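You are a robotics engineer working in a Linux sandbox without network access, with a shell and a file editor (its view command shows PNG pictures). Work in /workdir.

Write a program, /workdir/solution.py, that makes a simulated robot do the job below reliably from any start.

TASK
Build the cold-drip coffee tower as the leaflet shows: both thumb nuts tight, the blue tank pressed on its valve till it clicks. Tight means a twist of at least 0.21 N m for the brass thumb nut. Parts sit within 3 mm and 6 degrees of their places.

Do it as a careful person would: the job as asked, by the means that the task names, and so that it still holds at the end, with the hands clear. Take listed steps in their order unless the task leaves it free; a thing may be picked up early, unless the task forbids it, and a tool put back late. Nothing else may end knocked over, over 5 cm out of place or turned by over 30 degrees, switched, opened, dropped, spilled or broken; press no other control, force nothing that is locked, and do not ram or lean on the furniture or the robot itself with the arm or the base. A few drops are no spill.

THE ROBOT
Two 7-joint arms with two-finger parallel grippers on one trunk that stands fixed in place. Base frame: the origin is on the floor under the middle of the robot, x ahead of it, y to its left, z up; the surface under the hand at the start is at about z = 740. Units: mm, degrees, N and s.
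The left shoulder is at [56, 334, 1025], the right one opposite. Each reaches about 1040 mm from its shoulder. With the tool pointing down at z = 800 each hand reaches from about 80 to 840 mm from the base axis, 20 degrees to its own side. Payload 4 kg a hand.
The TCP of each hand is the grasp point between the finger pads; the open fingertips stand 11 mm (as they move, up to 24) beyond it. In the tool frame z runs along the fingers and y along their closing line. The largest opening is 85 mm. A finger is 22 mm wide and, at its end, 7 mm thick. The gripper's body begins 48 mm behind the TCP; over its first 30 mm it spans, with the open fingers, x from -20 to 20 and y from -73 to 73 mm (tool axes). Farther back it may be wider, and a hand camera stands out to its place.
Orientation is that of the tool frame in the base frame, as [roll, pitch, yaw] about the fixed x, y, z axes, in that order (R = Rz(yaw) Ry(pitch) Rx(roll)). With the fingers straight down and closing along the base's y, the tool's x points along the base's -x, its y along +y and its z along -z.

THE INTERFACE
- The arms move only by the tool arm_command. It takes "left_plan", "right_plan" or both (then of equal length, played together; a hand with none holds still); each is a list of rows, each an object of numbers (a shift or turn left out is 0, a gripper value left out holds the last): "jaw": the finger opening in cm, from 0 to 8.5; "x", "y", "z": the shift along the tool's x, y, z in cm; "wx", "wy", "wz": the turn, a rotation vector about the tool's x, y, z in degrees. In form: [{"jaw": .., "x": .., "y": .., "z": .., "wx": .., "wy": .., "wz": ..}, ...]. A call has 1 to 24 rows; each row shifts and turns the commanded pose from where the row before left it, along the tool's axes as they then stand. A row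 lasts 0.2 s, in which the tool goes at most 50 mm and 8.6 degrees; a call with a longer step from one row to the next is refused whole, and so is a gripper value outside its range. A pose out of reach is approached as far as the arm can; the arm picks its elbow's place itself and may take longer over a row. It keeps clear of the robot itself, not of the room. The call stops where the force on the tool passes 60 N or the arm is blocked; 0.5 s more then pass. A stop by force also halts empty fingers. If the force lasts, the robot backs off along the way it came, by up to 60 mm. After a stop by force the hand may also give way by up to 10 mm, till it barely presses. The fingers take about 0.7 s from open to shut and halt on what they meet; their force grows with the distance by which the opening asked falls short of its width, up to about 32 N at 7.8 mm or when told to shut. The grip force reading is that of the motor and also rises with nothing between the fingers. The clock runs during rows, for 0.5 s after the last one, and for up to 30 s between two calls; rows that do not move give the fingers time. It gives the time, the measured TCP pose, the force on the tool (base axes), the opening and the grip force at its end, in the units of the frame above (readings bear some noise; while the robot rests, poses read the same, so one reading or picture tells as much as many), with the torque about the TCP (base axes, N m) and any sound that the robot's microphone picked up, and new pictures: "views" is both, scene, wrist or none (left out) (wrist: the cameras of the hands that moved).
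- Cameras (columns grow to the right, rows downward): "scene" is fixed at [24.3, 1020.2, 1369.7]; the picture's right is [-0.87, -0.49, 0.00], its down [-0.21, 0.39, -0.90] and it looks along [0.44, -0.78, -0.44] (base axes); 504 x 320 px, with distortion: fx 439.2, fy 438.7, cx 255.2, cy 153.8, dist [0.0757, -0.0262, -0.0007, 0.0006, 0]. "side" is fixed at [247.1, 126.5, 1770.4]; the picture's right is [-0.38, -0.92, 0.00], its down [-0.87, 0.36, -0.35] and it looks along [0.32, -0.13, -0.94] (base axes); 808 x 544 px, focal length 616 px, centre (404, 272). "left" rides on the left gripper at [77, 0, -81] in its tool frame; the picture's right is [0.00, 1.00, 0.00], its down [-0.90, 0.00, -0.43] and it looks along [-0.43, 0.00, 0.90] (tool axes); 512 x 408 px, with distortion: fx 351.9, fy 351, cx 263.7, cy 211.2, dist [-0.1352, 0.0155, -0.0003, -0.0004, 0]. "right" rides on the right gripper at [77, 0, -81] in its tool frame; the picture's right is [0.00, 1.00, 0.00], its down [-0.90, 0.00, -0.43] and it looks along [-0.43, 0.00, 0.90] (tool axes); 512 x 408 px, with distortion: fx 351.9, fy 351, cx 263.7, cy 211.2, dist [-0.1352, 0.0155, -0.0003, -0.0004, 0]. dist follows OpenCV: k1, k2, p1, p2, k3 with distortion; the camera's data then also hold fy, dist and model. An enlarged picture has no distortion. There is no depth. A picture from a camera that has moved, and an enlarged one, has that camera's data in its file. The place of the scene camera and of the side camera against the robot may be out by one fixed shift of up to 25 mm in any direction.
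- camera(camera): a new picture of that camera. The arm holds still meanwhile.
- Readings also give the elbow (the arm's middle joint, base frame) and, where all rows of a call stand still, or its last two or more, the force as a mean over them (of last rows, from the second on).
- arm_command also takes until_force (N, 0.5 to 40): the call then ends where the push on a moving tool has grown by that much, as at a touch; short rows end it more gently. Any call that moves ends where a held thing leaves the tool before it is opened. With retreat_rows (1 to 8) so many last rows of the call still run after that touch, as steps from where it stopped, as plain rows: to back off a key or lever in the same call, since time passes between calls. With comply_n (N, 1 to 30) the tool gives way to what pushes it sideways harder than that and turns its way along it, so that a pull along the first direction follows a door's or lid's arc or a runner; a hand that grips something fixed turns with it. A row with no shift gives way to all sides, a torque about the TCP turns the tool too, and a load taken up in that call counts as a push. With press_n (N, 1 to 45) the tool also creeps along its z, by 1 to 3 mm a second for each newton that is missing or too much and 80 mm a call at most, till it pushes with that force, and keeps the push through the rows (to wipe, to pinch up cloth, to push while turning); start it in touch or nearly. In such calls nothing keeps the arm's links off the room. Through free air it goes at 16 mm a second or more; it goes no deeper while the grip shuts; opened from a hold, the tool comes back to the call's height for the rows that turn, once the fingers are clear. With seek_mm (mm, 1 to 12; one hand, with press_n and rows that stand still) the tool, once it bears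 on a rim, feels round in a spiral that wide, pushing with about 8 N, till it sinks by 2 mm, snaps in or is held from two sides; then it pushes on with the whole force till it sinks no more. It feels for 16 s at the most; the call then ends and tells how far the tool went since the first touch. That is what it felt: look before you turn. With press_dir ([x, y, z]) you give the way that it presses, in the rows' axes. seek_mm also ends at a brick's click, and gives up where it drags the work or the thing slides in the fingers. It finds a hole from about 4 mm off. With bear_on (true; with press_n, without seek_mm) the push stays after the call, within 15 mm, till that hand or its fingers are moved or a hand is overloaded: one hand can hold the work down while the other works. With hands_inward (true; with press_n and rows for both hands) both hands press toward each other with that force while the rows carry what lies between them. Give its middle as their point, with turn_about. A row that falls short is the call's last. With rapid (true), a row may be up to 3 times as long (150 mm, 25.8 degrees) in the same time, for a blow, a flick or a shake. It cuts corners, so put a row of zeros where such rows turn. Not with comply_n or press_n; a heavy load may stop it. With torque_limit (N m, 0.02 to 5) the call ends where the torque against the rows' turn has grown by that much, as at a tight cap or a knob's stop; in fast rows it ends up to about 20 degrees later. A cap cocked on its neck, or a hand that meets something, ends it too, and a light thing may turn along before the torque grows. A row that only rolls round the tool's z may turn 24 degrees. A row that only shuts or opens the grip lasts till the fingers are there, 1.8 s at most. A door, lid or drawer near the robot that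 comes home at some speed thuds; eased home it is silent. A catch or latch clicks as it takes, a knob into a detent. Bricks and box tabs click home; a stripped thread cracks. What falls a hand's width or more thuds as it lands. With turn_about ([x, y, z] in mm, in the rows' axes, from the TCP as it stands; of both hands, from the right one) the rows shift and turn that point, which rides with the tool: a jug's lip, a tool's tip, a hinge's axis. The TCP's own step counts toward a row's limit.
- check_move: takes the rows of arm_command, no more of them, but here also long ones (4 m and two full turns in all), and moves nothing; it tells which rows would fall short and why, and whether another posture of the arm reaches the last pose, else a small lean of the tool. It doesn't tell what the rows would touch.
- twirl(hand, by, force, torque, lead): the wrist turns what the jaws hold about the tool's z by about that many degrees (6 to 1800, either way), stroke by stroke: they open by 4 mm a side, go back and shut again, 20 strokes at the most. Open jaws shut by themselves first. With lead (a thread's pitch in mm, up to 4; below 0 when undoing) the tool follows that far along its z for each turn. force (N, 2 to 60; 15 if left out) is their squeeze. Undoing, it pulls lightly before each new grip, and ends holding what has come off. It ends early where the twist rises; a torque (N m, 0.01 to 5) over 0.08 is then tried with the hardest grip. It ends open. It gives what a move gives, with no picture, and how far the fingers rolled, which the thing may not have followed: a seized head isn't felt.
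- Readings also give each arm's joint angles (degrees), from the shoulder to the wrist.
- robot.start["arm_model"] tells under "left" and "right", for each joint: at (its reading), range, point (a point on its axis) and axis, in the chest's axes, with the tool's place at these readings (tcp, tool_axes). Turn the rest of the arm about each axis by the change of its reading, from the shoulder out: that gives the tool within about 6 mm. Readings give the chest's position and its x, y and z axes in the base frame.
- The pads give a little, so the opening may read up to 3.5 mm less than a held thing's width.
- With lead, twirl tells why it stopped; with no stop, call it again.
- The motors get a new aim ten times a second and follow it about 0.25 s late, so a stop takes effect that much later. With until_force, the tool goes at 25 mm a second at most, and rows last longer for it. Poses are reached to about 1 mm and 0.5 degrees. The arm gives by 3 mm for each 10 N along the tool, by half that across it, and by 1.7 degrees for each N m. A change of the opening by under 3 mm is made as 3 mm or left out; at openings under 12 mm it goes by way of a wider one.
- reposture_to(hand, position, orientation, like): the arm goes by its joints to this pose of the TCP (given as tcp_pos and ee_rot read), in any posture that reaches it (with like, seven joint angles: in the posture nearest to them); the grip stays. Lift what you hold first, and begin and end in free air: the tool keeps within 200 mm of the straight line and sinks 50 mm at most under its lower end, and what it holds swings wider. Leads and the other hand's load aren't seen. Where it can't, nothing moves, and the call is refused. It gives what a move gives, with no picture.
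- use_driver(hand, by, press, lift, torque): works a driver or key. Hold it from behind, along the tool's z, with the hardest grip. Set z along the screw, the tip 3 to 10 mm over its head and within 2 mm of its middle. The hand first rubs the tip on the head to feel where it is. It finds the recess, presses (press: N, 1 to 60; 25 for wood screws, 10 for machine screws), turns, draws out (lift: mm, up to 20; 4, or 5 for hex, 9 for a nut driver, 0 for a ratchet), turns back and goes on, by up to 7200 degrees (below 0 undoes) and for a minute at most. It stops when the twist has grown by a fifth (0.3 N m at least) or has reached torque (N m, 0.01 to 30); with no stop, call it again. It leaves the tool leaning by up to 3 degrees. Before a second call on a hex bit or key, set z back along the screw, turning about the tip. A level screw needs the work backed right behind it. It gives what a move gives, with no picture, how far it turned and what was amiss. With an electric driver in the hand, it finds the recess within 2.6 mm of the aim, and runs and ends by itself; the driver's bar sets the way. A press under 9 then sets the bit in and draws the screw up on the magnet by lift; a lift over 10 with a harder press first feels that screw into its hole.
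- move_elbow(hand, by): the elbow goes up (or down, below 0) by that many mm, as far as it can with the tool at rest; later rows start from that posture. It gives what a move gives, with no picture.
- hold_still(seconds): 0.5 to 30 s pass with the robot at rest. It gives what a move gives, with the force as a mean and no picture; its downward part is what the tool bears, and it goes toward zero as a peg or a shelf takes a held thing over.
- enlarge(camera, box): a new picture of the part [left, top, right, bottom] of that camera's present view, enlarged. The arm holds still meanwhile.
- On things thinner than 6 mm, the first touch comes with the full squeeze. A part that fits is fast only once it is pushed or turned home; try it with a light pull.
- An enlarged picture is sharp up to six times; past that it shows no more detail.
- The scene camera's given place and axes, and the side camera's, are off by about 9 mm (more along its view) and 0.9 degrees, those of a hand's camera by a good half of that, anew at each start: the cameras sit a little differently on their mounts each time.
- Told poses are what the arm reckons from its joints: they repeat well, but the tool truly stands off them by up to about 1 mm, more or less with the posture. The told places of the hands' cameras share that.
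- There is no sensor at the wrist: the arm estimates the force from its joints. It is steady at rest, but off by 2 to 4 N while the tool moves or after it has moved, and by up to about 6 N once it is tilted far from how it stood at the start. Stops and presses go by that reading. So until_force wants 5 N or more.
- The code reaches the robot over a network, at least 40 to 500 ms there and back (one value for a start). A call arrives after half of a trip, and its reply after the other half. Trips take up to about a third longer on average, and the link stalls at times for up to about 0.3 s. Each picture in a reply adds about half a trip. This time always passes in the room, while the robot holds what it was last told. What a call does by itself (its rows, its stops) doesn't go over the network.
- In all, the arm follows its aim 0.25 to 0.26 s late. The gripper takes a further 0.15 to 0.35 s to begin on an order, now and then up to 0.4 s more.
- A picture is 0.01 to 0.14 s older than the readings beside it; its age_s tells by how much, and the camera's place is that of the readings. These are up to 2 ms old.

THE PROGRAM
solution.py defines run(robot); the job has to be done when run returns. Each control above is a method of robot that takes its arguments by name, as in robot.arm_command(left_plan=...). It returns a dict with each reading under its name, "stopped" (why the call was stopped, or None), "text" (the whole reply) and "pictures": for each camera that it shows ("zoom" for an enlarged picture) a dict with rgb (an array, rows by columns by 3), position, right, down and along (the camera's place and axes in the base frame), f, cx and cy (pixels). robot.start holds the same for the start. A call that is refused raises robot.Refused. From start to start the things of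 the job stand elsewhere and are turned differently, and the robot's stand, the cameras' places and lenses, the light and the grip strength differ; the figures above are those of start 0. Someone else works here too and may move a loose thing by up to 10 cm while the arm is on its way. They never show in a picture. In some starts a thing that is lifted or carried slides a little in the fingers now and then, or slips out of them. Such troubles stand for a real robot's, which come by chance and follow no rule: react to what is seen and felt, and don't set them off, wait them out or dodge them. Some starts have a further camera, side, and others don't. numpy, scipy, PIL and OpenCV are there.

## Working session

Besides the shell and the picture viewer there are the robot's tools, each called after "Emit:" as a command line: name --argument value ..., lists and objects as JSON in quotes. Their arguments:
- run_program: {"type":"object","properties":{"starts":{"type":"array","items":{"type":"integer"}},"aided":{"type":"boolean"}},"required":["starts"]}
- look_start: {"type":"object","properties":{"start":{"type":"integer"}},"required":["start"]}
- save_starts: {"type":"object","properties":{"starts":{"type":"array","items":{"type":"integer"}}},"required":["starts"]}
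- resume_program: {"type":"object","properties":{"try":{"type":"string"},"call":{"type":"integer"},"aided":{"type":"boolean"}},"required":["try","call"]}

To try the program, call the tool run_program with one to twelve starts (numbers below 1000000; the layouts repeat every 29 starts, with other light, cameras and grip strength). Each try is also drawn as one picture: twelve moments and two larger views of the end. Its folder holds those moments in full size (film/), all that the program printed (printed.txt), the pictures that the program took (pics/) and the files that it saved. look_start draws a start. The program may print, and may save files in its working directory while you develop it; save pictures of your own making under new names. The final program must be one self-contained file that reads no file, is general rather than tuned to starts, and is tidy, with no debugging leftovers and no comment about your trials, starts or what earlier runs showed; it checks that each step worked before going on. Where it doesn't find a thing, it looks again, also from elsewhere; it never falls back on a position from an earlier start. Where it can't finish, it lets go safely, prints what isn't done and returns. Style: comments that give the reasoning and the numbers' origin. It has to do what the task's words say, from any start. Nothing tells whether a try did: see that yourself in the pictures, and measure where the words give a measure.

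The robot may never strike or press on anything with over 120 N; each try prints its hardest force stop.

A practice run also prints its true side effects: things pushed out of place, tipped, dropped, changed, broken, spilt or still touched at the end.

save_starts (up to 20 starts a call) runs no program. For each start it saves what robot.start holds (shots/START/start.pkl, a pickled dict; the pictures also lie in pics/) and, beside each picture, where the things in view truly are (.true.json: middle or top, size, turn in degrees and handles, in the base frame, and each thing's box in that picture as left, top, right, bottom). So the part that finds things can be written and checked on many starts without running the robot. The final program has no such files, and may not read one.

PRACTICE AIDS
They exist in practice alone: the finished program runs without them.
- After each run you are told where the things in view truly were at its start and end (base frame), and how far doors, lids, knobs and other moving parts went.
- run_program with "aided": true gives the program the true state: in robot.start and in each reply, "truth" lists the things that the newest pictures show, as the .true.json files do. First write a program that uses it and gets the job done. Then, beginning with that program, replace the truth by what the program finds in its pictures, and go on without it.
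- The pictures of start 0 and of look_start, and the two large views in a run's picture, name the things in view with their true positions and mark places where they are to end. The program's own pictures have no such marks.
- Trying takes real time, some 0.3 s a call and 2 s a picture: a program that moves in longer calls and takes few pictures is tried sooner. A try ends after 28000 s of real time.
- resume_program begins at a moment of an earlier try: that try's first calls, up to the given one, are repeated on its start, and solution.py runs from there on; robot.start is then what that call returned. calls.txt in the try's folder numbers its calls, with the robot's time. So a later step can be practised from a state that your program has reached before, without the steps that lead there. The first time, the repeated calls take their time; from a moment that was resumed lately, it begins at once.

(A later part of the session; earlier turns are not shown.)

```bash
cd /workdir; cat src/a_model.py
```

```text
"""Builds the cold-drip coffee tower with the two hand cameras.

The table is surveyed, each camera's mount is calibrated, and the parts are
stacked in the leaflet's order. Every part is looked at before it is gripped,
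in the hand, and in its seat. Lengths are mm, angles degrees, forces N.

A hand's pose is (x, y, z, azimuth, pitch): the azimuth is the direction of the
camera's side of the gripper, and the pitch swings the fingertips that way. The
closing line stays level, so a part set down at the pitch it was picked with
stands upright.
"""
from collections import Counter
from contextlib import contextmanager, suppress
from copy import copy
from dataclasses import dataclass, replace
from functools import lru_cache
from itertools import combinations

import cv2
import numpy as np
from scipy.ndimage import maximum_filter
from scipy.optimize import least_squares, milp
from scipy.spatial import ConvexHull
from scipy.spatial.transform import Rotation

TABLE = 740.0


class Trouble(Exception):
    """A step did not work out; the message says how."""


# ---------------------------------------------------------------- geometry

def wrap(angle):
    return (angle + 180) % 360 - 180


def heading(angle):
    """Level unit vectors for an array of azimuths."""
    a = np.radians(angle)
    return np.stack([np.cos(a), np.sin(a), 0 * a], -1)


def unit(v):
    return v / np.linalg.norm(v, axis=-1, keepdims=True)


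def spin(rotvec):
    return Rotation.from_rotvec(rotvec, degrees=True).as_matrix()


def angle_about(a, b, axis):
    return np.degrees(np.arctan2((np.cross(a, b) * axis).sum(-1), (a * b).sum(-1)))


def tool_axes(pose):
    """The tool's axes, as columns, for an array of poses."""
    out = heading(pose[..., 3])
    pitch = np.radians(pose[..., 4:5])
    x = out * np.cos(pitch) + UP * np.sin(pitch)
    z = out * np.sin(pitch) - UP * np.cos(pitch)
    return np.stack([x, np.cross(z, x), z], -1)


def moved(pose, shift):
    return pose + np.append(shift, [0, 0])


def grid(*axes):
    return np.stack(np.meshgrid(*axes, indexing="ij"), -1).reshape(-1, len(axes))


def spaced(low, high, step):
    return np.linspace(low, high, int(np.ceil((high - low) / step)) + 1)


UP = np.array([0.0, 0.0, 1.0])

# ------------------------------------------------------------------- parts

ALL, NEAR, FAR = 0, 1, -1  # the half of a rim that the part itself leaves in view
POST = 70.0                # the posts stand this far to each side of the ring


@dataclass(frozen=True)
class Kind:
    """A part's shape in its own frame: origin under its middle, x along it."""
    solids: tuple        # (x, half length, half width, rounding, top)
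    rims: tuple = ()     # circular edges (x, radius, height, half in view)
    walls: tuple = ()    # cylinders seen in outline (x, radius, bottom, top)
    lines: tuple = ()    # straight edges (from, to)
    sections: tuple = () # a round part's cylinders (radius, bottom, top), for when it has fallen
    mouths: tuple = ()   # the openings in its ends (radius, height)
    rests: tuple = ()    # tilts in which it can lie, or from which it drops onto its foot
    face: tuple = ()     # a circle on which its colour shows (x, radius, height)
    tint: tuple = ()     # log ratios of that colour to the table's: green, red/green, blue/green
    width: float = 0.0   # its width where it is gripped
    tip: float = 0.0     # the fingertips' height over its foot
    offset: float = 0.0  # the grip's distance from its middle, camera side
    lean: float = 45.0   # the largest pitch that it can be seated with
    seat: float = 0.0    # its foot's height over the table in the tower
    lead: float = 0.0    # the way down from the first possible touch to the seat

    @property
    def oblong(self):
        return self.solids[0][1] > 0

    @property
    def top(self):
        return max(solid[4] for solid in self.solids)

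    @property
    def radius(self):
        return max(np.hypot(s[1], s[2]) + s[3] for s in self.solids)

    @property
    def hub(self):
        """The height of the middle of its widest stretch."""
        return np.mean([ends for radius, *ends in self.sections if radius > self.radius - 1])


def cylinder(radius, top, x=0.0):
    return x, 0.0, 0.0, radius, top


def outline(half_length, half_width, z):
    corners = [(half_length * a, half_width * b, z) for a, b in ((1, 1), (-1, 1), (-1, -1), (1, -1))]
    return tuple(zip(corners, corners[1:] + corners[:1]))


def at_posts(*features):
    return tuple((x, *rest) for x in (-POST, POST) for rest in features)


# The sizes are measured on the parts from several sides, to about 0.2 mm.
KINDS = {
    "base": Kind(
        face=(0, 21, 22), tint=(-0.8, 0.39, -0.33),
        solids=((0, 100, 55, 0, 22), cylinder(33, 29))
        + at_posts((0, 0, 11, 113), (0, 0, 8, 196), (0, 0, 4, 218)),
        rims=((0, 29.5, 29, ALL), (0, 33, 29, ALL))
        + at_posts((11, 22, NEAR), (11, 113, NEAR), (8, 195, ALL), (3, 218, ALL)),
        walls=at_posts((11, 22, 112), (8, 113, 195), (4, 196, 217)),
        lines=outline(100, 55, 22)),
    "post": Kind(
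        solids=(cylinder(8, 218),),
        rims=((0, 3, 218, ALL), (0, 8, 195, ALL)),
        walls=((0, 8, 170, 195), (0, 4, 196, 217)), width=16, tip=160),
    "carafe": Kind(
        sections=((28.5, 0, 40), (28.7, 40, 50), (28.5, 50, 60)), mouths=((25.5, 60),), rests=(90, 180),
        face=(0, 14, 3), tint=(-0.15, -0.06, 0.04),
        solids=(cylinder(28.5, 60),),
        rims=((0, 28.5, 60, ALL), (0, 25.5, 60, ALL), (0, 28.7, 50, ALL), (0, 28.7, 40, ALL),
              (0, 28.5, 3, NEAR)),
        width=57, tip=40, seat=22, lead=7),
    "funnel": Kind(
        sections=((25, 0, 8), (28.5, 8, 16)), mouths=((5, 0), (25, 16)), rests=(78, 180),
        face=(0, 14, 6), tint=(-1.6, 0, 0.07),
        solids=(cylinder(28.5, 16),),
        rims=((0, 28.5, 16, ALL), (0, 25, 16, ALL), (0, 18, 8, FAR), (0, 5, 0, ALL),
              (0, 28.5, 8, NEAR)),
        width=57, tip=7.5, seat=74, lead=8),
    "dark board": Kind(
        face=(42, 14, 12), tint=(-0.5, 0.35, -0.3),
        solids=((0, 90, 29, 0, 12),),
        rims=((0, 22.4, 12, ALL),) + at_posts((8.5, 12, ALL)),
        lines=outline(90, 29, 12), width=58, tip=2, offset=22, seat=112, lead=106),
    "cup": Kind(
        sections=((22, 0, 22), (27, 22, 54)), mouths=((24, 54),), rests=(90, 180),
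        face=(0, 14, 22), tint=(-0.8, 0.55, -0.78),
        solids=(cylinder(27, 54),),
        rims=((0, 27, 54, ALL), (0, 24, 53.2, ALL), (0, 24, 26.5, ALL), (0, 18.7, 21.5, FAR),
              (0, 27, 21.5, NEAR)),
        width=54, tip=36, seat=102, lead=22),
    "filter": Kind(
        sections=((18, 0, 2.5), (2.5, 2.5, 30), (6.4, 30, 42)), rests=(12, 106, 180),
        face=(0, 13, 3), tint=(-0.2, -0.03, 0.09),
        solids=(cylinder(18, 3), cylinder(6.4, 42)),
        rims=((0, 18, 2.5, ALL), (0, 6.4, 40.5, ALL), (0, 5.5, 41.5, ALL), (0, 6.3, 29.7, NEAR)),
        walls=((0, 6.4, 30, 40),), width=13, tip=32, lean=5, seat=105.5, lead=51),
    "spreader": Kind(
        sections=((23.5, 0, 7), (28.1, 7, 15)), mouths=((25, 15),), rests=(78, 180),
        face=(0, 21, 10), tint=(0.32, 0.04, -0.03),
        solids=(cylinder(28.1, 15),),
        rims=((0, 28.1, 15, ALL), (0, 25, 15, ALL), (0, 20, 6.5, FAR), (0, 28.1, 7, NEAR)),
        width=56, tip=6.5, seat=149, lead=7),
    "pale board": Kind(
        face=(42, 14, 12), tint=(0.45, 0.13, -0.35),
        solids=((0, 90, 29, 0, 12),),
        rims=((0, 8.4, 12, ALL),) + at_posts((4.5, 12, ALL)),
        lines=outline(90, 29, 12), width=58, tip=2, seat=196, lead=22),
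    "nut": Kind(
        sections=((8.5, 0, 4), (13.7, 4, 14)), mouths=((4.4, 0), (4.4, 14)), rests=(90, 180),
        face=(0, 9.5, 14), tint=(-0.1, 0.3, -1.25),
        solids=(cylinder(14, 14),),
        rims=((0, 13.7, 14, ALL), (0, 4.4, 14, ALL), (0, 13.6, 4, NEAR)),
        width=28, tip=3, lean=0, seat=215, lead=3),
    "valve": Kind(
        sections=((3.5, 0, 5), (8, 5, 22), (19, 22, 26), (7, 26, 42)), rests=(56, 128, 180),
        face=(0, 13, 26), tint=(0, 0.05, -0.07),
        solids=(cylinder(19, 26), cylinder(7, 42)),
        rims=((0, 18.8, 26, ALL), (0, 5.7, 42, ALL), (0, 7, 41, ALL), (0, 7, 32, NEAR)),
        walls=((0, 7, 26, 41),), width=14, tip=29, seat=186, lead=22),
    "tank": Kind(
        sections=((28.5, 0, 66),), mouths=((7.5, 0), (25.5, 66)), rests=(90, 180),
        face=(0, 14, 33), tint=(-0.6, -0.52, 0.42),
        solids=(cylinder(28.5, 66),),
        rims=((0, 28.5, 66, ALL), (0, 25.5, 65.3, ALL), (0, 28.5, 1, NEAR), (0, 25.5, 12, FAR)),
        walls=((0, 28.5, 0, 66),), width=57, tip=42, seat=212, lead=16),
    "lid": Kind(
        sections=((25, 0, 7), (28.5, 7, 12), (8, 12, 24)), rests=(70, 150, 180),
        face=(0, 19, 12), tint=(-0.8, 0.4, -0.34),
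        solids=(cylinder(28.5, 12), cylinder(8, 24)),
        rims=((0, 28.5, 11.2, ALL), (0, 6, 24, ALL), (0, 8, 22, ALL), (0, 8, 12, NEAR)),
        width=16, tip=14, seat=271, lead=7),
    "tube": Kind(
        face=(0, 11, 28), tint=(0.4, 0.13, -0.35),
        solids=(cylinder(14, 29),),
        rims=((0, 13.7, 28, ALL), (0, 8.5, 28, ALL))),
    "leaflet": Kind(
        solids=tuple((97 + d / 2, 97 - d / 2, 210, 0, 2 * d + 45) for d in range(0, 111, 22)),
        lines=(((0, -210, 0), (0, 210, 0)), ((0, -210, 0), (100, -210, 198)), ((0, 210, 0), (100, 210, 198)))),
}


@dataclass(eq=False)
class Thing:
    name: str
    place: np.ndarray  # the middle of its foot
    axes: np.ndarray
    fallen: bool = False

    @property
    def kind(self):
        return KINDS[self.name]

    @property
    def yaw(self):
        return np.degrees(np.arctan2(-self.axes[0, 1], self.axes[1, 1]))

    @property
    def tilt(self):
        return np.degrees(np.arccos(np.clip(self.axes[2, 2], -1, 1)))

    @property
    def middle(self):
        return self.to_world(UP * self.kind.top / 2)

    @property
    def width(self):
        """Its width between the fingers; a fallen part is taken where it is widest."""
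        return 2 * self.kind.radius if self.fallen else self.kind.width

    def to_world(self, points):
        return self.place + np.asarray(points, float) @ self.axes.T

    def footing(self, index=0):
        """Points round the foot of one of its solids."""
        x, half_length, half_width, radius, _ = self.kind.solids[index]
        if radius:
            return self.to_world([x, 0, 0] + radius * heading(spaced(0, 340, 20)))
        sides = [np.linspace(a, b, 20) for a, b in outline(half_length, half_width, 0)]
        return self.to_world([x, 0, 0] + np.vstack(sides))

    def bodies(self):
        """For each of its solids, points whose hull holds it."""
        if self.fallen:
            return [self.to_world(np.vstack([radius * heading(spaced(0, 340, 20)) + UP * z for z in ends]))
                    for radius, *ends in self.kind.sections]
        return [np.vstack([self.footing(i), self.footing(i) + solid[4] * self.axes[:, 2]])
                for i, solid in enumerate(self.kind.solids)]

    def corners(self):
        return np.vstack(self.bodies())

    def overlaps(self, other):
        return any(next(a.gaps(np.vstack([b.middle, (b.middle + 3 * b.bodies()[0]) / 4])))[0].min() <= 0
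                   for a, b in ((self, other), (other, self)))

    def gaps(self, points, posts_only=False):
        """For each of its solids: the points' level distance from it, and its top."""
        if self.fallen:
            spread = np.linalg.norm((self.corners() - self.middle)[:, :2], axis=1).max()
            yield np.linalg.norm((points - self.middle)[..., :2], axis=-1) - spread, self.corners()[:, 2].max()
            return
        local = (points - self.place) @ self.axes
        for x, half_length, half_width, radius, top in self.kind.solids:
            if posts_only and x == 0:
                continue
            along = np.maximum(abs(local[..., 0] - x) - half_length, 0)
            across = np.maximum(abs(local[..., 1]) - half_width, 0)
            yield np.hypot(along, across) - radius, self.place[2] + top

    def edges(self, eye):
        """Points on the edges that an eye there sees, and the edges' directions."""
        kind, eye = self.kind, (eye - self.place) @ self.axes
        rims, walls, screens = kind.rims, kind.walls, ()
        if self.fallen:
            circles = [(radius, z) for radius, *ends in kind.sections for z in ends] + list(kind.mouths)
            rims, walls = [(0, *circle, ALL) for circle in circles], [(0, *section) for section in kind.sections]
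            screens = kind.sections
        points, tangents, lines = [], [], list(kind.lines)
        for x, radius, z, half in rims:
            out = heading(np.linspace(0, 360, int(16 + 1.5 * radius), endpoint=False))
            rim = [x, 0, z] + radius * out
            seen = half * ((eye - rim) * out).sum(1) >= 0
            points.append(rim[seen])
            tangents.append(np.cross(UP, out[seen]))
        for x, radius, bottom, top in walls:
            distance = np.hypot(eye[0] - x, eye[1])
            if distance > 2 * radius:
                toward, aside = np.arctan2(eye[1], eye[0] - x), np.arccos(radius / distance)
                for out in heading(np.degrees([toward - aside, toward + aside])):
                    lines.append(([x, 0, bottom] + radius * out, [x, 0, top] + radius * out))
        for a, b in np.array(lines, float):
            count = int(np.clip(np.linalg.norm(b - a) / 5, 4, 24))
            points.append(np.linspace(a, b, count + 2)[1:-1])
            tangents.append(np.tile(unit(b - a), (count, 1)))
        points, tangents = np.vstack(points), np.vstack(tangents)
        seen = np.ones(len(points), bool)
        if screens:
            x, y, z = (points[:, None] + unit(eye - points)[:, None] * np.geomspace(1, 60, 30)[:, None]).T
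            for radius, bottom, top in screens:
                seen &= ~((np.hypot(x, y) < radius - 0.3) & (z > bottom) & (z < top)).any(0)
        return self.to_world(points[seen]), tangents[seen] @ self.axes.T


def standing(name, xy, yaw=0.0, height=0.0):
    return Thing(name, np.array([xy[0], xy[1], TABLE + height], float), spin(UP * yaw))


def lying(name, xy, azimuth, tilt, floor=TABLE):
    """A round part with its middle over xy, tilted so that its foot points along the azimuth."""
    thing = Thing(name, np.zeros(3), spin(UP * azimuth) @ spin([0, -tilt, 0]), fallen=True)
    thing.place = np.append(xy[:2] - thing.middle[:2], floor - thing.corners()[:, 2].min())
    return thing


# -------------------------------------------------------------------- hand

UPPER_ARM, FOREARM, WRIST = 420.8, 314.4, 309.5  # from the robot's arm model


def tip_length(opening):
    """How far the fingertips stand beyond the TCP; the linkage advances them as they shut."""
    return np.interp(opening, [10, 28, 40, 57, 70, 85], [24.3, 23.5, 22.3, 19.5, 16, 11])


@lru_cache
def finger_points(opening, side):
    """One finger with its links and its half of the palm, in the tool frame."""
    inner, tip = opening / 2, tip_length(opening)
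    knuckle = max(inner + 35, 69)
    # Cuts across it, from the palm to the tip: z, half thickness in x, least and greatest y.
    cuts = np.array([(-105, 20, 0, 38), (-90, 20, 0, knuckle), (-73, 20, 0, knuckle), (-48, 20, 0, inner + 35),
                     (tip - 45, 16, inner, inner + 35), (tip - 32, 13.5, inner, inner + 15),
                     (tip - 7, 11, inner, inner + 13), (tip, 11, inner, inner + 7)])
    layers = np.vstack([np.linspace(a, b, int((b[0] - a[0]) / 9) + 2)[1:] for a, b in zip(cuts, cuts[1:])])
    return np.vstack([grid([-half, 0, half], side * spaced(low, min(high, 75), 9), [z]) for z, half, low, high in layers])


def hand_points(openings):
    """Points on those faces of the hand that can come down on something."""
    def slab(x0, x1, half_width, *levels):
        return grid(spaced(x0, x1, 8), spaced(-half_width, half_width, 8), levels)

    ring = heading(spaced(0, 348, 12))
    body = [radius * ring + UP * z for radius, z in
            ((28, -105), (38, -105), (38, -125), (42, -150), (46, -190), (46, -240), (50, -300))]
    fingers = [finger_points(opening, side) for opening in openings for side in (1, -1)]
    return np.vstack([*fingers, *body,
                      slab(63, 98, 14, -83), slab(35, 63, 10, -112),     # camera and its strut
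                      slab(-55, -31, 18, -84), slab(-55, -55, 18, -122),  # cable box
                      slab(40, 80, 47, -145)])                            # the arm's vision module


def posture(side, pose):
    """Joint angles, shoulder-to-wrist distance, elbow and wrist for an array of poses.

    The elbow is taken as up and 15 degrees outward, as the arm likes to stand.
    """
    axes = tool_axes(pose)
    shoulder = np.array([58, 335 * side, 1025])
    wrist = pose[..., :3] - WRIST * axes[..., 2]
    stretch = np.linalg.norm(wrist - shoulder, axis=-1, keepdims=True)
    line = (wrist - shoulder) / stretch
    outward = unit(np.cross(UP, line))
    rise = np.cos(np.radians(15)) * np.cross(line, outward) + np.sin(np.radians(15)) * side * outward
    along = np.minimum((UPPER_ARM ** 2 - FOREARM ** 2 + stretch ** 2) / (2 * stretch), UPPER_ARM - 1)
    elbow = shoulder + along * line + np.sqrt(UPPER_ARM ** 2 - along ** 2) * rise
    upper, fore, fingers = unit(elbow - shoulder), unit(wrist - elbow), axes[..., 2]
    hinges = [unit(np.cross(a, b)) for a, b in ((UP, upper), (upper, fore), (fore, fingers))]
    joints = np.stack([
        -side * np.degrees(np.arctan2(upper[..., 1], upper[..., 0])), angle_about(UP, upper, hinges[0]),
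        side * angle_about(hinges[0], hinges[1], upper), angle_about(upper, fore, hinges[1]),
        side * angle_about(hinges[1], hinges[2], fore), angle_about(fore, fingers, hinges[2]),
        side * angle_about(hinges[2], -axes[..., 1], fingers)], -1)
    return joints, stretch[..., 0], elbow, wrist


def skew(thing, azimuth):
    """How far an azimuth is off a board's length, whichever end it points to."""
    return wrap(2 * (azimuth - thing.yaw)) / 2 * thing.name.endswith("board")


def grip_pose(thing, azimuth, pitch):
    """The poses that put the pads on a thing, for arrays of azimuths and pitches."""
    kind = thing.kind
    azimuth, pitch = np.broadcast_arrays(azimuth, pitch)
    pose = np.stack([0 * pitch, 0 * pitch, 0 * pitch, azimuth, pitch], -1).astype(float)
    axes = tool_axes(pose)
    if thing.fallen:
        # The hub goes 11 mm in from each edge of the pads, unless they would touch the table.
        hub = thing.to_world(UP * kind.hub)
        spare = hub[2] - 11 * abs(axes[..., 2, :]).sum(-1, keepdims=True) - thing.corners()[:, 2].min() - 2
        pose[..., :3] = hub - np.minimum(spare, 0) * UP - (tip_length(thing.width - 1) - 11) * axes[..., 2]
        return pose
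    # A pitched pad touches nearer its low corner, so that it still covers flat parts.
    corner = np.minimum(7, pitch / 5)[..., None]
    height = kind.tip + (11 - corner) * np.sin(np.radians(pitch))[..., None]
    offset = kind.offset * heading(azimuth - skew(thing, azimuth))
    pose[..., :3] = (thing.place + height * UP + offset
                     + corner * axes[..., 0] - tip_length(kind.width - 1) * axes[..., 2])
    return pose
```

```bash
cd /workdir; cat src/b_vision.py src/c_arm.py
```

```text
# ------------------------------------------------------------------ vision

SLIDE = np.eye(6)[:2]           # twists (shift, turn) of a round thing on a level
SLIDE_TURN = np.eye(6)[[0, 1, 5]]


class View:
    """An enlarged (so undistorted) picture of a hand camera."""

    def __init__(self, picture, arm):
        self.arm, self.rgb = arm, picture["rgb"]
        self.focal, self.centre = picture["f"], np.array([picture["cx"], picture["cy"]])
        self.told_place = np.array(picture["position"], float)
        self.told_axes = np.array([picture[k] for k in ("right", "down", "along")], float)
        self.clear = np.ones(self.rgb.shape[:2], np.float32)
        for side in (1, -1):
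            finger = finger_points(arm.opening, side)
            self.hide([arm.to_world(finger[(finger[:, 2] > -50) & (abs(finger[:, 1]) >= arm.opening / 2)])])

    @property
    def eye(self):
        return self.told_place + self.arm.mount[:3] @ self.told_axes

    def project(self, points):
        axes = spin(self.arm.mount[3:]) @ self.told_axes
        local = (points - self.eye) @ axes.T
        return self.focal * local[..., :2] / np.maximum(local[..., 2:], 1) + self.centre

    def hide(self, bodies):
        """Marks the parts of the picture that bodies with these corners cover."""
        self.clear, self.fields = self.clear.copy(), {}
        for corners in bodies:
            hull = cv2.convexHull(np.clip(self.project(corners), -9000, 9000).astype(np.int32))
            cv2.fillConvexPoly(self.clear, hull, 0)
        return self

    def sample(self, image, pixels):
        flat = pixels.reshape(-1, pixels.shape[-2], 2).astype(np.float32)
        rows = [cv2.remap(image, flat[i:i + 30000], None, cv2.INTER_LINEAR) for i in range(0, len(flat), 30000)]
        return np.concatenate(rows).reshape(pixels.shape[:-1] + image.shape[2:])

    def edge_field(self, blur):
        """Edge directions as double-angle vectors, so that grain averages to nothing.

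        Each edge is divided by the edge energy round it. Clear glass then counts as
        much as black plastic, whatever the light.
        """
        if 0 not in self.fields:
            image = cv2.GaussianBlur(self.rgb.astype(np.float32), (0, 0), 0.8)
            gx, gy = cv2.Scharr(image, -1, 1, 0) / 32, cv2.Scharr(image, -1, 0, 1) / 32
            xx, yy, xy = (gx * gx).sum(2), (gy * gy).sum(2), (gx * gy).sum(2)
            around = cv2.GaussianBlur(xx + yy, (0, 0), 3) + 3 * np.median(xx + yy) + 0.5
            self.fields[0] = np.dstack([xx - yy, 2 * xy]) * (self.clear / around)[..., None]
        if blur not in self.fields:
            self.fields[blur] = cv2.GaussianBlur(self.fields[0], (0, 0), blur)
        return self.fields[blur]

    def edge_match(self, points, tangents, blur=0):
        """How well an edge runs through each point: about 2 on a clean one, 0 on none."""
        pixels = self.project(points)
        dx, dy = np.moveaxis(self.project(points + 0.2 * tangents) - pixels, -1, 0)
        found = self.sample(self.edge_field(blur), pixels)
        return (found[..., 0] * (dy * dy - dx * dx) - found[..., 1] * 2 * dx * dy) / (dx * dx + dy * dy + 1e-9)

    def circle_match(self, radius):
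        """For each pixel, how well an edge runs round it at that many pixels."""
        y, x = np.mgrid[-int(radius) - 1:int(radius) + 2, -int(radius) - 1:int(radius) + 2]
        squared = x * x + y * y + 1e-6
        ring = np.maximum(0, 1 - abs(np.sqrt(squared) - radius))
        return sum(cv2.filter2D(self.edge_field(0.6)[..., i], -1, ring * wave / squared / ring.sum())
                   for i, wave in enumerate((x * x - y * y, 2 * x * y)))

    def shows(self, points):
        """The share of the points that are in the picture and not hidden."""
        return self.sample(self.clear, self.project(points)).mean()

    def colour(self, points):
        """The median log colour of the points in view, as green, red/green, blue/green."""
        pixels = self.project(points)
        seen = self.sample(self.rgb, pixels)[self.sample(self.clear, pixels) > 0.99]
        if len(seen) < 4:
            return np.full(3, np.nan)
        red, green, blue = np.median(np.log(seen + 12.0), 0)  # the 12 tames the grain in black
        return np.array([green, red - green, blue - green])

    def tint(self, thing):
        """A thing's colour against the table round it, which cancels exposure and cast."""
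        x, radius, z = thing.kind.face
        out = thing.footing() - thing.place
        return (self.colour(thing.to_world([x, 0, z] + radius * heading(spaced(0, 345, 15))))
                - self.colour(thing.place + out + 22 * unit(out)))


def fit(views, thing, twists, spans):
    """Moves a model along the given twists till its edges lie on those in the views.

    Returns the moved thing and its mean edge match, which is low if it is mostly hidden.
    """
    edges = [thing.edges(view.eye) for view in views]
    pivot = edges[0][0].mean(0)
    pixels = [np.linalg.norm(pivot - view.eye) / view.focal for view in views]  # their size there
    # Turns count by how far they move the thing's rim.
    per_unit = np.hypot(np.linalg.norm(twists[:, :3], axis=1),
                        np.radians(thing.kind.radius) * np.linalg.norm(twists[:, 3:], axis=1))
    spans = np.array(spans) * per_unit

    def matches(tries, step):
        motion = (tries / per_unit) @ twists
        turns, places = spin(motion[:, 3:]).transpose(0, 2, 1), (pivot + motion[:, :3])[:, None]
        return np.mean([view.edge_match((points - pivot) @ turns + places, tangents @ turns,
                                        max(0.6, round(0.5 * step / pixel, 1))).mean(1)
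                        for view, pixel, (points, tangents) in zip(views, pixels, edges)], 0)

    # A coarse search, whose best few peaks and the first guess are each refined.
    step = max(1.0, 1.5 * min(pixels), (np.prod(2 * spans) / 1500) ** (1 / len(spans)))
    ticks = [np.arange(-n, n + 1) * step for n in np.ceil(spans / step)]
    tries = grid(*ticks)
    score = matches(tries, step)
    peaks = np.flatnonzero(score == maximum_filter(score.reshape([len(t) for t in ticks]), 3).ravel())
    best = np.vstack([0 * spans, tries[peaks[np.argsort(-score[peaks])[:3]]]])
    while step > 0.3 * min(pixels):
        step /= 2
        tries = best[:, None] + grid(*[[-step, 0, step]] * len(spans))
        score = matches(np.vstack(tries), step).reshape(len(best), -1)
        best = tries[np.arange(len(best)), score.argmax(1)]
    motion = best[(score.max(1) - 0.1 * np.linalg.norm(best / spans.max(), axis=1)).argmax()] / per_unit @ twists
    turn = spin(motion[3:])
    found = replace(thing, place=pivot + motion[:3] + turn @ (thing.place - pivot), axes=turn @ thing.axes)
    total = seen = count = 0
    for view in views:
        points, tangents = found.edges(view.eye)
        total += view.edge_match(points, tangents, 0.6).sum()
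        seen += view.sample(view.clear, view.project(points)).sum()
        count += len(points)
    return found, total / max(seen, 0.35 * count)


# The hand's turn against the arm, its height, and its shift back and aside from a mark.
# Near and far sights part a turn of the camera from a shift; sights in the picture's
# corners give its roll and its shift along the view.
CALIBRATION_POSES = ((-105, 100, 60, 0), (-105, 110, 0, 60), (-105, 270, 0, 0),
                     (0, 270, 40, 110), (0, 270, 40, -110), (0, 100, 0, 0),
                     (105, 100, 60, 0), (105, 110, 0, -60), (105, 270, 0, 0))


def solve_mount(arm, mark, views):
    """Sets the mount and the mark's place so that all sights agree; False if they don't."""
    middle = mark.kind.rims[0][2] * UP
    for span in (13, 2, 1):
        sights = []
        for view in views:
            found, match = fit([view], mark, np.eye(6)[:3], [span, span, span / 2])
            if match > FOUND:
                sights.append((view, view.project(found.to_world(middle)), np.linalg.norm(found.to_world(middle) - view.eye)))
        if len(sights) < len(views) - 2:
            break

        def misses(x):
            arm.mount, point = x[:6], np.append(x[6:], TABLE) + middle
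            rows = [np.append((view.project(point) - pixel) * distance / view.focal,
                              0.2 * (np.linalg.norm(point - view.eye) - distance))  # size gives distance less well
                    for view, pixel, distance in sights]
            return np.concatenate(rows + [x[:3] * 0.03, x[3:6] * 0.2])

        result = least_squares(misses, np.append(arm.mount, mark.place[:2]), loss="soft_l1", f_scale=0.3)
        arm.mount, mark.place = result.x[:6], np.append(result.x[6:], TABLE)
    else:
        if np.percentile(abs(result.fun), 90) < 0.6:
            return True
    arm.mount = np.zeros(6)
    return False


# --------------------------------------------------------------------- arm

MAX_STRETCH = 727.0  # shoulder to wrist; the elbow is then still bent by 17 degrees


class Arm:
    """One arm with its gripper and camera.

    Rows are relative, so a move to a pose starts from the measured one. That is
    right in free air only; in contact the arm is shifted by given amounts.
    """

    def __init__(self, robot, name, readings):
        self.robot, self.name, self.readings = robot, name, readings
        self.side = 1 if name == "left" else -1
        self.mount = np.zeros(6)  # the camera's true shift and turn, in its own axes
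        self.load = None          # the thing in the fingers
        self.hold = None          # its place and axes in the tool frame
        self.bias = np.zeros(3)   # how far a sight of it in the air is off, in that frame
        self.match = 0.0          # its edge match when it was gripped
        lens = robot.start["pictures"][name]
        self.lens = lens
        self.lens_place = (np.array(lens["position"]) - self.place) @ self.axes
        self.lens_axes = np.array([lens[k] for k in ("right", "down", "along")]) @ self.axes

    def reading(self, key):
        return self.readings[f"{self.name}_{key}"]

    @property
    def place(self):
        return np.array(self.reading("tcp_pos"), float)

    @property
    def axes(self):
        return Rotation.from_euler("xyz", self.reading("ee_rot"), degrees=True).as_matrix()

    @property
    def pose(self):
        axes = self.axes
        return np.append(self.place, np.degrees([np.arctan2(axes[0, 1], -axes[1, 1]),
                                                 np.arctan2(axes[2, 0], -axes[2, 2])]))

    @property
    def opening(self):
        return self.reading("width")

    @property
    def holding(self):
        return self.load is not None and self.opening > self.load.width - 5

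    def to_world(self, points):
        return self.place + points @ self.axes.T

    def held(self):
        """Where the load is now."""
        place, axes = self.hold
        return replace(self.load, place=self.to_world(place), axes=self.axes @ axes)

    def load_points(self):
        """The load's corners in the tool frame, as a list that is empty without one."""
        return [(self.held().corners() - self.place) @ self.axes] if self.load else []

    def note_hold(self, thing):
        self.hold = (thing.place - self.place) @ self.axes, self.axes.T @ thing.axes

    def call(self, control, **arguments):
        try:
            reply = getattr(self.robot, control)(**arguments)
        except self.robot.Refused as refusal:
            raise Trouble(f"the {self.name} arm refused a move: {refusal}") from None
        self.readings.update(reply)
        return reply

    def play(self, frames, jaw=None, **options):
        """Runs through (place, axes) frames, the first being where the tool is.

        Returns why the arm stopped, or None.
        """
        rows = []
        for (place, axes), (next_place, next_axes) in zip(frames, frames[1:]):
            shift = (next_place - place) @ axes / 10
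            turn = Rotation.from_matrix(axes.T @ next_axes).as_rotvec(degrees=True)
            rows.append(dict(zip(("x", "y", "z", "wx", "wy", "wz"), map(float, [*shift, *turn]))))
        if jaw is not None:
            rows[0]["jaw"] = float(jaw) / 10
        for first in range(0, len(rows), 24):
            reply = self.call("arm_command", **{f"{self.name}_plan": rows[first:first + 24]}, **options)
            if reply["stopped"]:
                return reply["stopped"]
        return None

    def follow(self, path, speed=40.0, **options):
        """Follows a list of poses, the first being the present one, easing in and out."""
        path = np.array(path, float)
        steps = np.diff(path, axis=0)
        rows = np.maximum(np.linalg.norm(steps[:, :3], axis=1) / speed, np.linalg.norm(steps[:, 3:], axis=1) / 7)
        clock = np.append(0, np.cumsum(rows + 1e-6))
        pace = np.ones(1) / 3
        while pace.sum() < clock[-1]:
            ramp = np.arange(1, len(pace) + 2) / 3
            pace = np.minimum(1, np.minimum(ramp, ramp[::-1]))
        ticks = np.cumsum(pace) * clock[-1] / pace.sum()
        poses = np.stack([np.interp(ticks, clock, column) for column in path.T], -1)
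        return self.play([(self.place, self.axes), *zip(poses[:, :3], tool_axes(poses))], **options)

    def move_to(self, pose, **options):
        start = self.pose
        start[3] = pose[3] + wrap(start[3] - pose[3])
        return self.follow([start, pose], **options)

    def shift(self, vector, speed=30.0, **options):
        count = int(np.ceil(np.linalg.norm(vector) / speed + 1e-6))
        return self.play([(self.place + vector * i / count, self.axes) for i in range(count + 1)], **options)

    def settle(self, pose):
        """Brings the tool within 0.3 mm of a pose.

        The joints stick for steps under about 1 mm, so each correction is made at the
        end of a 4 mm swing that always comes from the same side.
        """
        goal = tool_axes(pose)
        swing = 4 * heading(self.bearing(pose) + 135) + 4 * UP
        for attempt in range(7):
            miss = pose[:3] - self.place
            twist = Rotation.from_matrix(goal @ self.axes.T).as_rotvec(degrees=True)
            if np.hypot(*miss[:2]) < 0.3 and abs(miss[2]) < 1 and np.linalg.norm(twist) < 0.3:
                return
            gain = 0.7 if attempt else 1.0
            away = self.place + swing, spin(UP) @ self.axes
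            self.play([(self.place, self.axes), away, away,
                       (self.place + gain * miss, spin(gain * twist) @ self.axes)])

    def set_jaw(self, opening):
        return self.play([(self.place, self.axes)] * 2, jaw=opening)

    def bearing(self, pose):
        return np.degrees(np.arctan2(pose[..., 1] - 335 * self.side, pose[..., 0] - 58))

    def reposture(self, pose):
        """Goes to a pose by the joints, into the posture that the planner counts on, if there is a way."""
        angles = Rotation.from_matrix(tool_axes(pose)).as_euler("xyz", degrees=True)
        with suppress(Trouble):
            self.call("reposture_to", hand=self.name, position=pose[:3].tolist(), orientation=angles.tolist(),
                      like=posture(self.side, pose)[0].tolist())

    def look(self, points=None, margin=0.0):
        """A picture of all that the camera sees, or enlarged round the given points."""
        size = np.array(self.lens["rgb"].shape[1::-1], float)
        low, high = np.zeros(2), size
        if points is not None:
            local = ((points - self.place) @ self.axes - self.lens_place) @ self.lens_axes.T
            local[:, 2] = np.maximum(local[:, 2], 20)
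            pixels = cv2.projectPoints(local, np.zeros(3), np.zeros(3), np.array(
                [[self.lens["f"], 0, self.lens["cx"]], [0, self.lens["fy"], self.lens["cy"]], [0, 0, 1]]),
                np.array(self.lens["dist"], float))[0][:, 0]
            pad = margin * self.lens["f"] / local[:, 2].mean()
            low, high = np.clip(pixels.min(0) - pad, 0, size), np.clip(pixels.max(0) + pad, 0, size)
            half = size / 2 * np.clip(((high - low) / size).max(), 1 / 6, 1)
            middle = np.clip((low + high) / 2, half, size - half)
            low, high = middle - half, middle + half
        reply = self.robot.enlarge(camera=self.name, box=[*map(float, low), *map(float, high)])
        return View(reply["pictures"]["zoom"], self)
```

```bash
cd /workdir; cat src/d_plan.py src/e_find.py
```

```text
# ---------------------------------------------------------------- planning

PITCHES = np.array([0, 5, 12, 20, 28, 36, 44])
SWING = np.linspace(-44, 60, 14)  # pitches for a fallen part; beyond them the hand meets the table
CARRY = 80.0  # the least height of hand and load in transit: the tallest loose part has 66


def open_width(thing, askew=0.0):
    return min(85, thing.width + 16 + abs(askew) / 2)


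def arm_points(side, poses, openings, load=()):
    """World points of hand, load (given in the tool frame) and forearm, for each pose."""
    points = np.vstack([hand_points({round(opening) for opening in openings}), *load])
    _, _, elbow, wrist = posture(side, poses)
    forearm = wrist[:, None] + np.linspace(-0.1, 0.7, 9)[:, None] * (elbow - wrist)[:, None] - 55 * UP
    aside = 30 * unit(np.cross(UP, elbow - wrist))[:, None]
    return np.concatenate([poses[:, None, :3] + points @ tool_axes(poses).transpose(0, 2, 1),
                           forearm, forearm + aside, forearm - aside], 1)


def safe_height(points, poses, things):
    """The TCP heights at which those points pass well over or beside everything."""
    rise = TABLE + CARRY - points[..., 2].min(1)
    for thing in things:
        if thing.place[2] + thing.kind.top > TABLE + CARRY - 14:
            for gap, top in thing.gaps(points):
                rise = np.maximum(rise, np.where(gap < 22, top + 14 - points[..., 2], -np.inf).max(1))
    return poses[:, 2] + rise


def clearance(points, things, touched):
    """The least distance from each set of points to the things.

    All moves to and from a grip are vertical, so a thing counts as filling the space
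    under it. Of the things that are meant to be touched, only the posts count.
    """
    least = np.full(len(points), 25.0)
    low, high = points.min((0, 1)), points.max((0, 1))
    for thing in things:
        reach = np.linalg.norm(thing.corners()[:, :2] - thing.place[:2], axis=1).max() + 25
        if (thing.place[:2] > low[:2] - reach).all() and (thing.place[:2] < high[:2] + reach).all():
            near = points[:, points[..., 2].min(0) < thing.place[2] + thing.kind.top + 25]
            for gap, top in thing.gaps(near, posts_only=thing in touched):
                least = np.minimum(least, np.maximum(gap, near[..., 2] - top).min(1, initial=25))
    return least


def strain(side, poses):
    """A cost for postures near the arm's limits, infinite beyond them."""
    joints, stretch, _, _ = posture(side, poses)
    fine = ((stretch < MAX_STRETCH) & (joints[..., 3] < 138) & (abs(joints[..., 4]) < 95)
            & (joints[..., 5] > 15) & (joints[..., 5] < 110) & (abs(joints[..., 6]) < 150))
    return np.where(fine, (joints[..., 6] / 110) ** 2 + np.maximum(0, stretch - 695) / 15, np.inf)


def rate_poses(side, poses, openings, things, touched=(), load=None):
    """Costs for coming down into poses and going up again, infinite where there is no room.

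    The load is given by its points for each pose.
    """
    cost = strain(side, poses) + abs(poses[:, 4]) / 12
    keep = np.isfinite(cost)
    if keep.any():
        poses = poses[keep]
        points = arm_points(side, poses, openings)
        room = clearance(points, things, touched)
        if load is not None:
            points = np.hstack([points, load[keep]])
        poses[:, 2] = np.maximum(poses[:, 2], safe_height(points, poses, things))
        cost[keep] += np.where(room > 3, 30 / np.maximum(room - 2, 1), np.inf) + strain(side, poses)
    return cost


def rate_grips(side, thing, things, touched=(), askew=0.0):
    """Azimuths for holding a standing thing at its place, and their costs by pitch and azimuth.

    A board is held with the hand along it. If the hand comes askew, the fingers swing
    the board square as they shut, and it needs room for that.
    """
    turns = np.arange(0, 360, 7.5)
    if thing.name.endswith("board"):
        turns = np.unique(grid([0, 180], [-askew, askew]).sum(1))
    azimuths = wrap(thing.yaw + turns)
    poses = grip_pose(thing, azimuths[None], PITCHES[:, None]).reshape(-1, 5)
    swung = thing.place + (thing.footing() - thing.place) @ spin(-skew(thing, poses[:, 3:4]) * UP)
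    if thing.name == "post":  # which the shut fingers do touch, and which is not carried
        cost = rate_poses(side, poses, [open_width(thing)], things)
    else:
        cost = rate_poses(side, poses, [thing.width, open_width(thing, askew)], things, touched, swung)
    if askew:
        cost[clearance(swung, things, touched) < 3] = np.inf
    return azimuths, cost.reshape(len(PITCHES), -1)


def spread_out(spots, score, count):
    """The spots with the lowest scores, no two of them alike."""
    chosen, score = [], score.copy()
    while len(chosen) < count and np.isfinite(score).any():
        chosen.append(spots[score.argmin()])
        score[np.linalg.norm(spots - chosen[-1], axis=1) < 35] = np.inf
    return chosen


def post_of(base, along):
    return standing("post", base.to_world([along, 0, 0]), base.yaw)


def barrow_stages(base, end, pull, swing):
    """The base's places while one end is led round and the other trails like a barrow's wheel."""
    yaws = base.yaw + np.linspace(0, swing, 11)
    ways, half_length = end * heading(yaws), base.kind.solids[0][1]
    trail = np.cumsum(np.vstack([0 * UP, ways[1:] + ways[:-1]]), 0) * pull / 20
    return [standing("base", place, yaw) for place, yaw in zip(base.place + trail + half_length * (ways - ways[0]), yaws)]


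@dataclass
class Move:
    """One pick and place."""
    cost: float
    arm: Arm = None
    pitch: float = 0.0
    azimuth: float = 0.0      # at the pick
    end_azimuth: float = 0.0
    goal: Thing = None


def best_move(starts, ends, goal, lean=90):
    """The cheapest hand and pitch, from rate_grips results by arm for both ends."""
    best = Move(np.inf)
    for arm, (azimuths, costs) in starts.items():
        end_azimuths, end_costs = ends[arm]
        totals = np.where(PITCHES <= lean, costs.min(1) + end_costs.min(1), np.inf)
        i = totals.argmin()
        if totals[i] < best.cost:
            best = Move(totals[i], arm, PITCHES[i], azimuths[costs[i].argmin()],
                        end_azimuths[end_costs[i].argmin()], goal)
    return best


# ------------------------------------------------------------------ survey

LIKELY = 0.4  # the least likeness in a survey: a part that is there has 0.55 to 2
CELL = 4.0  # the step of the search over the table
CELLS = np.stack(np.meshgrid(np.arange(240, 1100, CELL), np.arange(-760, 760, CELL), TABLE, indexing="ij"), -1)[:, :, 0]


def tint_misfit(kind, tint):
    """How far a colour is from a kind's, in units of its spread over lights and views."""
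    spread = np.array([0.25, 0.06, 0.08]) + 0.2 * np.abs(kind.tint)
    return np.linalg.norm((tint - kind.tint) / spread)


def find_leaflet(views):
    """The leaflet stands at the back, facing the robot; it is found by its foot and sides."""
    points, tangents = standing("leaflet", (0, 0)).edges(np.zeros(3))
    places = grid(spaced(660, 1080, 7), spaced(-420, 420, 7), [0])
    best = -np.inf, None
    for yaw in spaced(-16, 16, 2):
        turn = spin(UP * yaw).T
        match = sum(view.edge_match(points[::2] @ turn + places[:, None], tangents[::2] @ turn, 2.5).mean(1)
                    for view in views if view.eye[0] > 650)
        best = max(best, (match.max(), standing("leaflet", places[match.argmax()], yaw)), key=lambda b: b[0])
    return best[1]


def peaks_of(score, spacing, count):
    """The cells with the highest scores that are the highest for some cells round."""
    peaks = np.flatnonzero(score == cv2.dilate(score, np.ones((spacing, spacing))))
    return CELLS.reshape(-1, 3)[peaks[np.argsort(-score.flat[peaks])[:count]]]


def likely_places(views, name, count):
    """Where the downward views agree on circles like a kind's first two rims."""
    votes, seen = 0, 1.0
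    for view in views:
        for x, radius, height, _ in KINDS[name].rims[:2]:
            if x == 0:
                pixels = view.project(CELLS + height * UP)
                match = view.circle_match(radius * view.focal / (view.eye[2] - TABLE - height))
                # The widening allows for the cameras' mounts, which may not be known yet.
                votes = votes + view.sample(cv2.dilate(match, np.ones((7, 7))) * view.clear, pixels)
                seen = seen + view.sample(view.clear, pixels)
    return peaks_of(cv2.GaussianBlur(votes / seen, (0, 0), 1), 9, count)


def examine(views, thing):
    """Fits a thing in the views that show it; returns its likeness, by edges and colour, and the thing."""
    shares = np.array([view.shows(thing.edges(view.eye)[0]) for view in views])
    views = [views[i] for i in np.argsort(-shares)[:4] if shares[i] > 0.6]
    if views and thing.kind.oblong:
        thing = fit(views[:1], thing, SLIDE_TURN, [8, 8, 90])[0]
    twists = SLIDE_TURN if thing.kind.oblong else SLIDE
    fits = [(view, *fit([view], thing, twists, [10, 10, 2][:len(twists)])) for view in views]
    tints = [tint for tint in (view.tint(found) for view, found, _ in fits) if np.isfinite(tint).all()]
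    if not tints:
        return -np.inf, thing
    match = sum(match for *_, match in fits) / (len(fits) + 0.3)
    place = np.median([found.place for _, found, _ in fits], 0)
    return match - 0.15 * tint_misfit(thing.kind, np.median(tints, 0)), replace(thing, place=place)


def find_things(views, names, known):
    """The likeliest choice of things of these names that overlap neither each other nor the known ones."""
    views = [copy(view).hide([body for thing in known for body in thing.bodies()]) for view in views]
    sightings = [examine(views, standing(name, place))
                 for name in sorted(set(names)) for place in likely_places(views, name, 8)]
    sightings = [(likeness - LIKELY, thing) for likeness, thing in sightings
                 if likeness > LIKELY and not any(thing.overlaps(other) for other in known)]
    if not sightings:
        return []
    gains, things = zip(*sightings)
    rules = [([thing.name == name for thing in things], names.count(name)) for name in set(names)]
    rules += [([thing in pair for thing in things], 1) for pair in combinations(things, 2) if Thing.overlaps(*pair)]
    members, limits = zip(*rules)
    choice = milp(-np.array(gains), integrality=1, bounds=(0, 1), constraints=(np.array(members, float), 0, limits))
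    return [thing for thing, chosen in zip(things, choice.x) if chosen > 0.5]


def odd_spots(views, known, count):
    """The strongest patches of edges that no known thing explains.

    Only edges in all directions count, which leaves out the table's own borders.
    """
    votes, seen = 0, 0.5
    for view in views:
        view = copy(view).hide([body for thing in known for body in thing.bodies()])
        clear = cv2.erode(view.clear, np.ones((9, 9)))  # shadows and small errors of place
        edges = view.edge_field(0.6) * clear[..., None]
        strength = np.linalg.norm(edges, axis=2, keepdims=True)
        edges = cv2.GaussianBlur(np.dstack([edges, strength]) * (strength > 0.7), (0, 0), 11)
        pixels = view.project(CELLS + 18 * UP)
        weight = view.sample(clear, pixels)
        votes = votes + weight * view.sample(np.sqrt(abs(edges[..., 2] - np.hypot(edges[..., 0], edges[..., 1]))), pixels)
        seen = seen + weight
    return peaks_of(cv2.GaussianBlur(votes / seen, (0, 0), 2), 21, count)


def best_rest(views, name, place):
    """Tries each way in which a round part can stand or lie near a place; returns the best and its match."""
    guesses = [lying(name, place, azimuth, tilt, place[2]) for tilt in (0, *KINDS[name].rests)
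               for azimuth in (range(0, 360, 20) if tilt % 180 else [0])]
    fits = sorted((fit(views, guess, SLIDE, [24, 24]) for guess in guesses), key=lambda f: -f[1])
    refined = []
    for thing, _ in fits[:5]:
        twists = np.block([[np.eye(3), np.zeros((3, 3))], [np.zeros((2, 3)), thing.axes.T[:2]]])
        for _ in range(2):  # its outline changes as it turns
            thing, match = fit(views, thing, twists, [1.5, 1.5, 1.5, 5, 5])
        refined.append((thing, match))
    return max(refined, key=lambda f: f[1])
```

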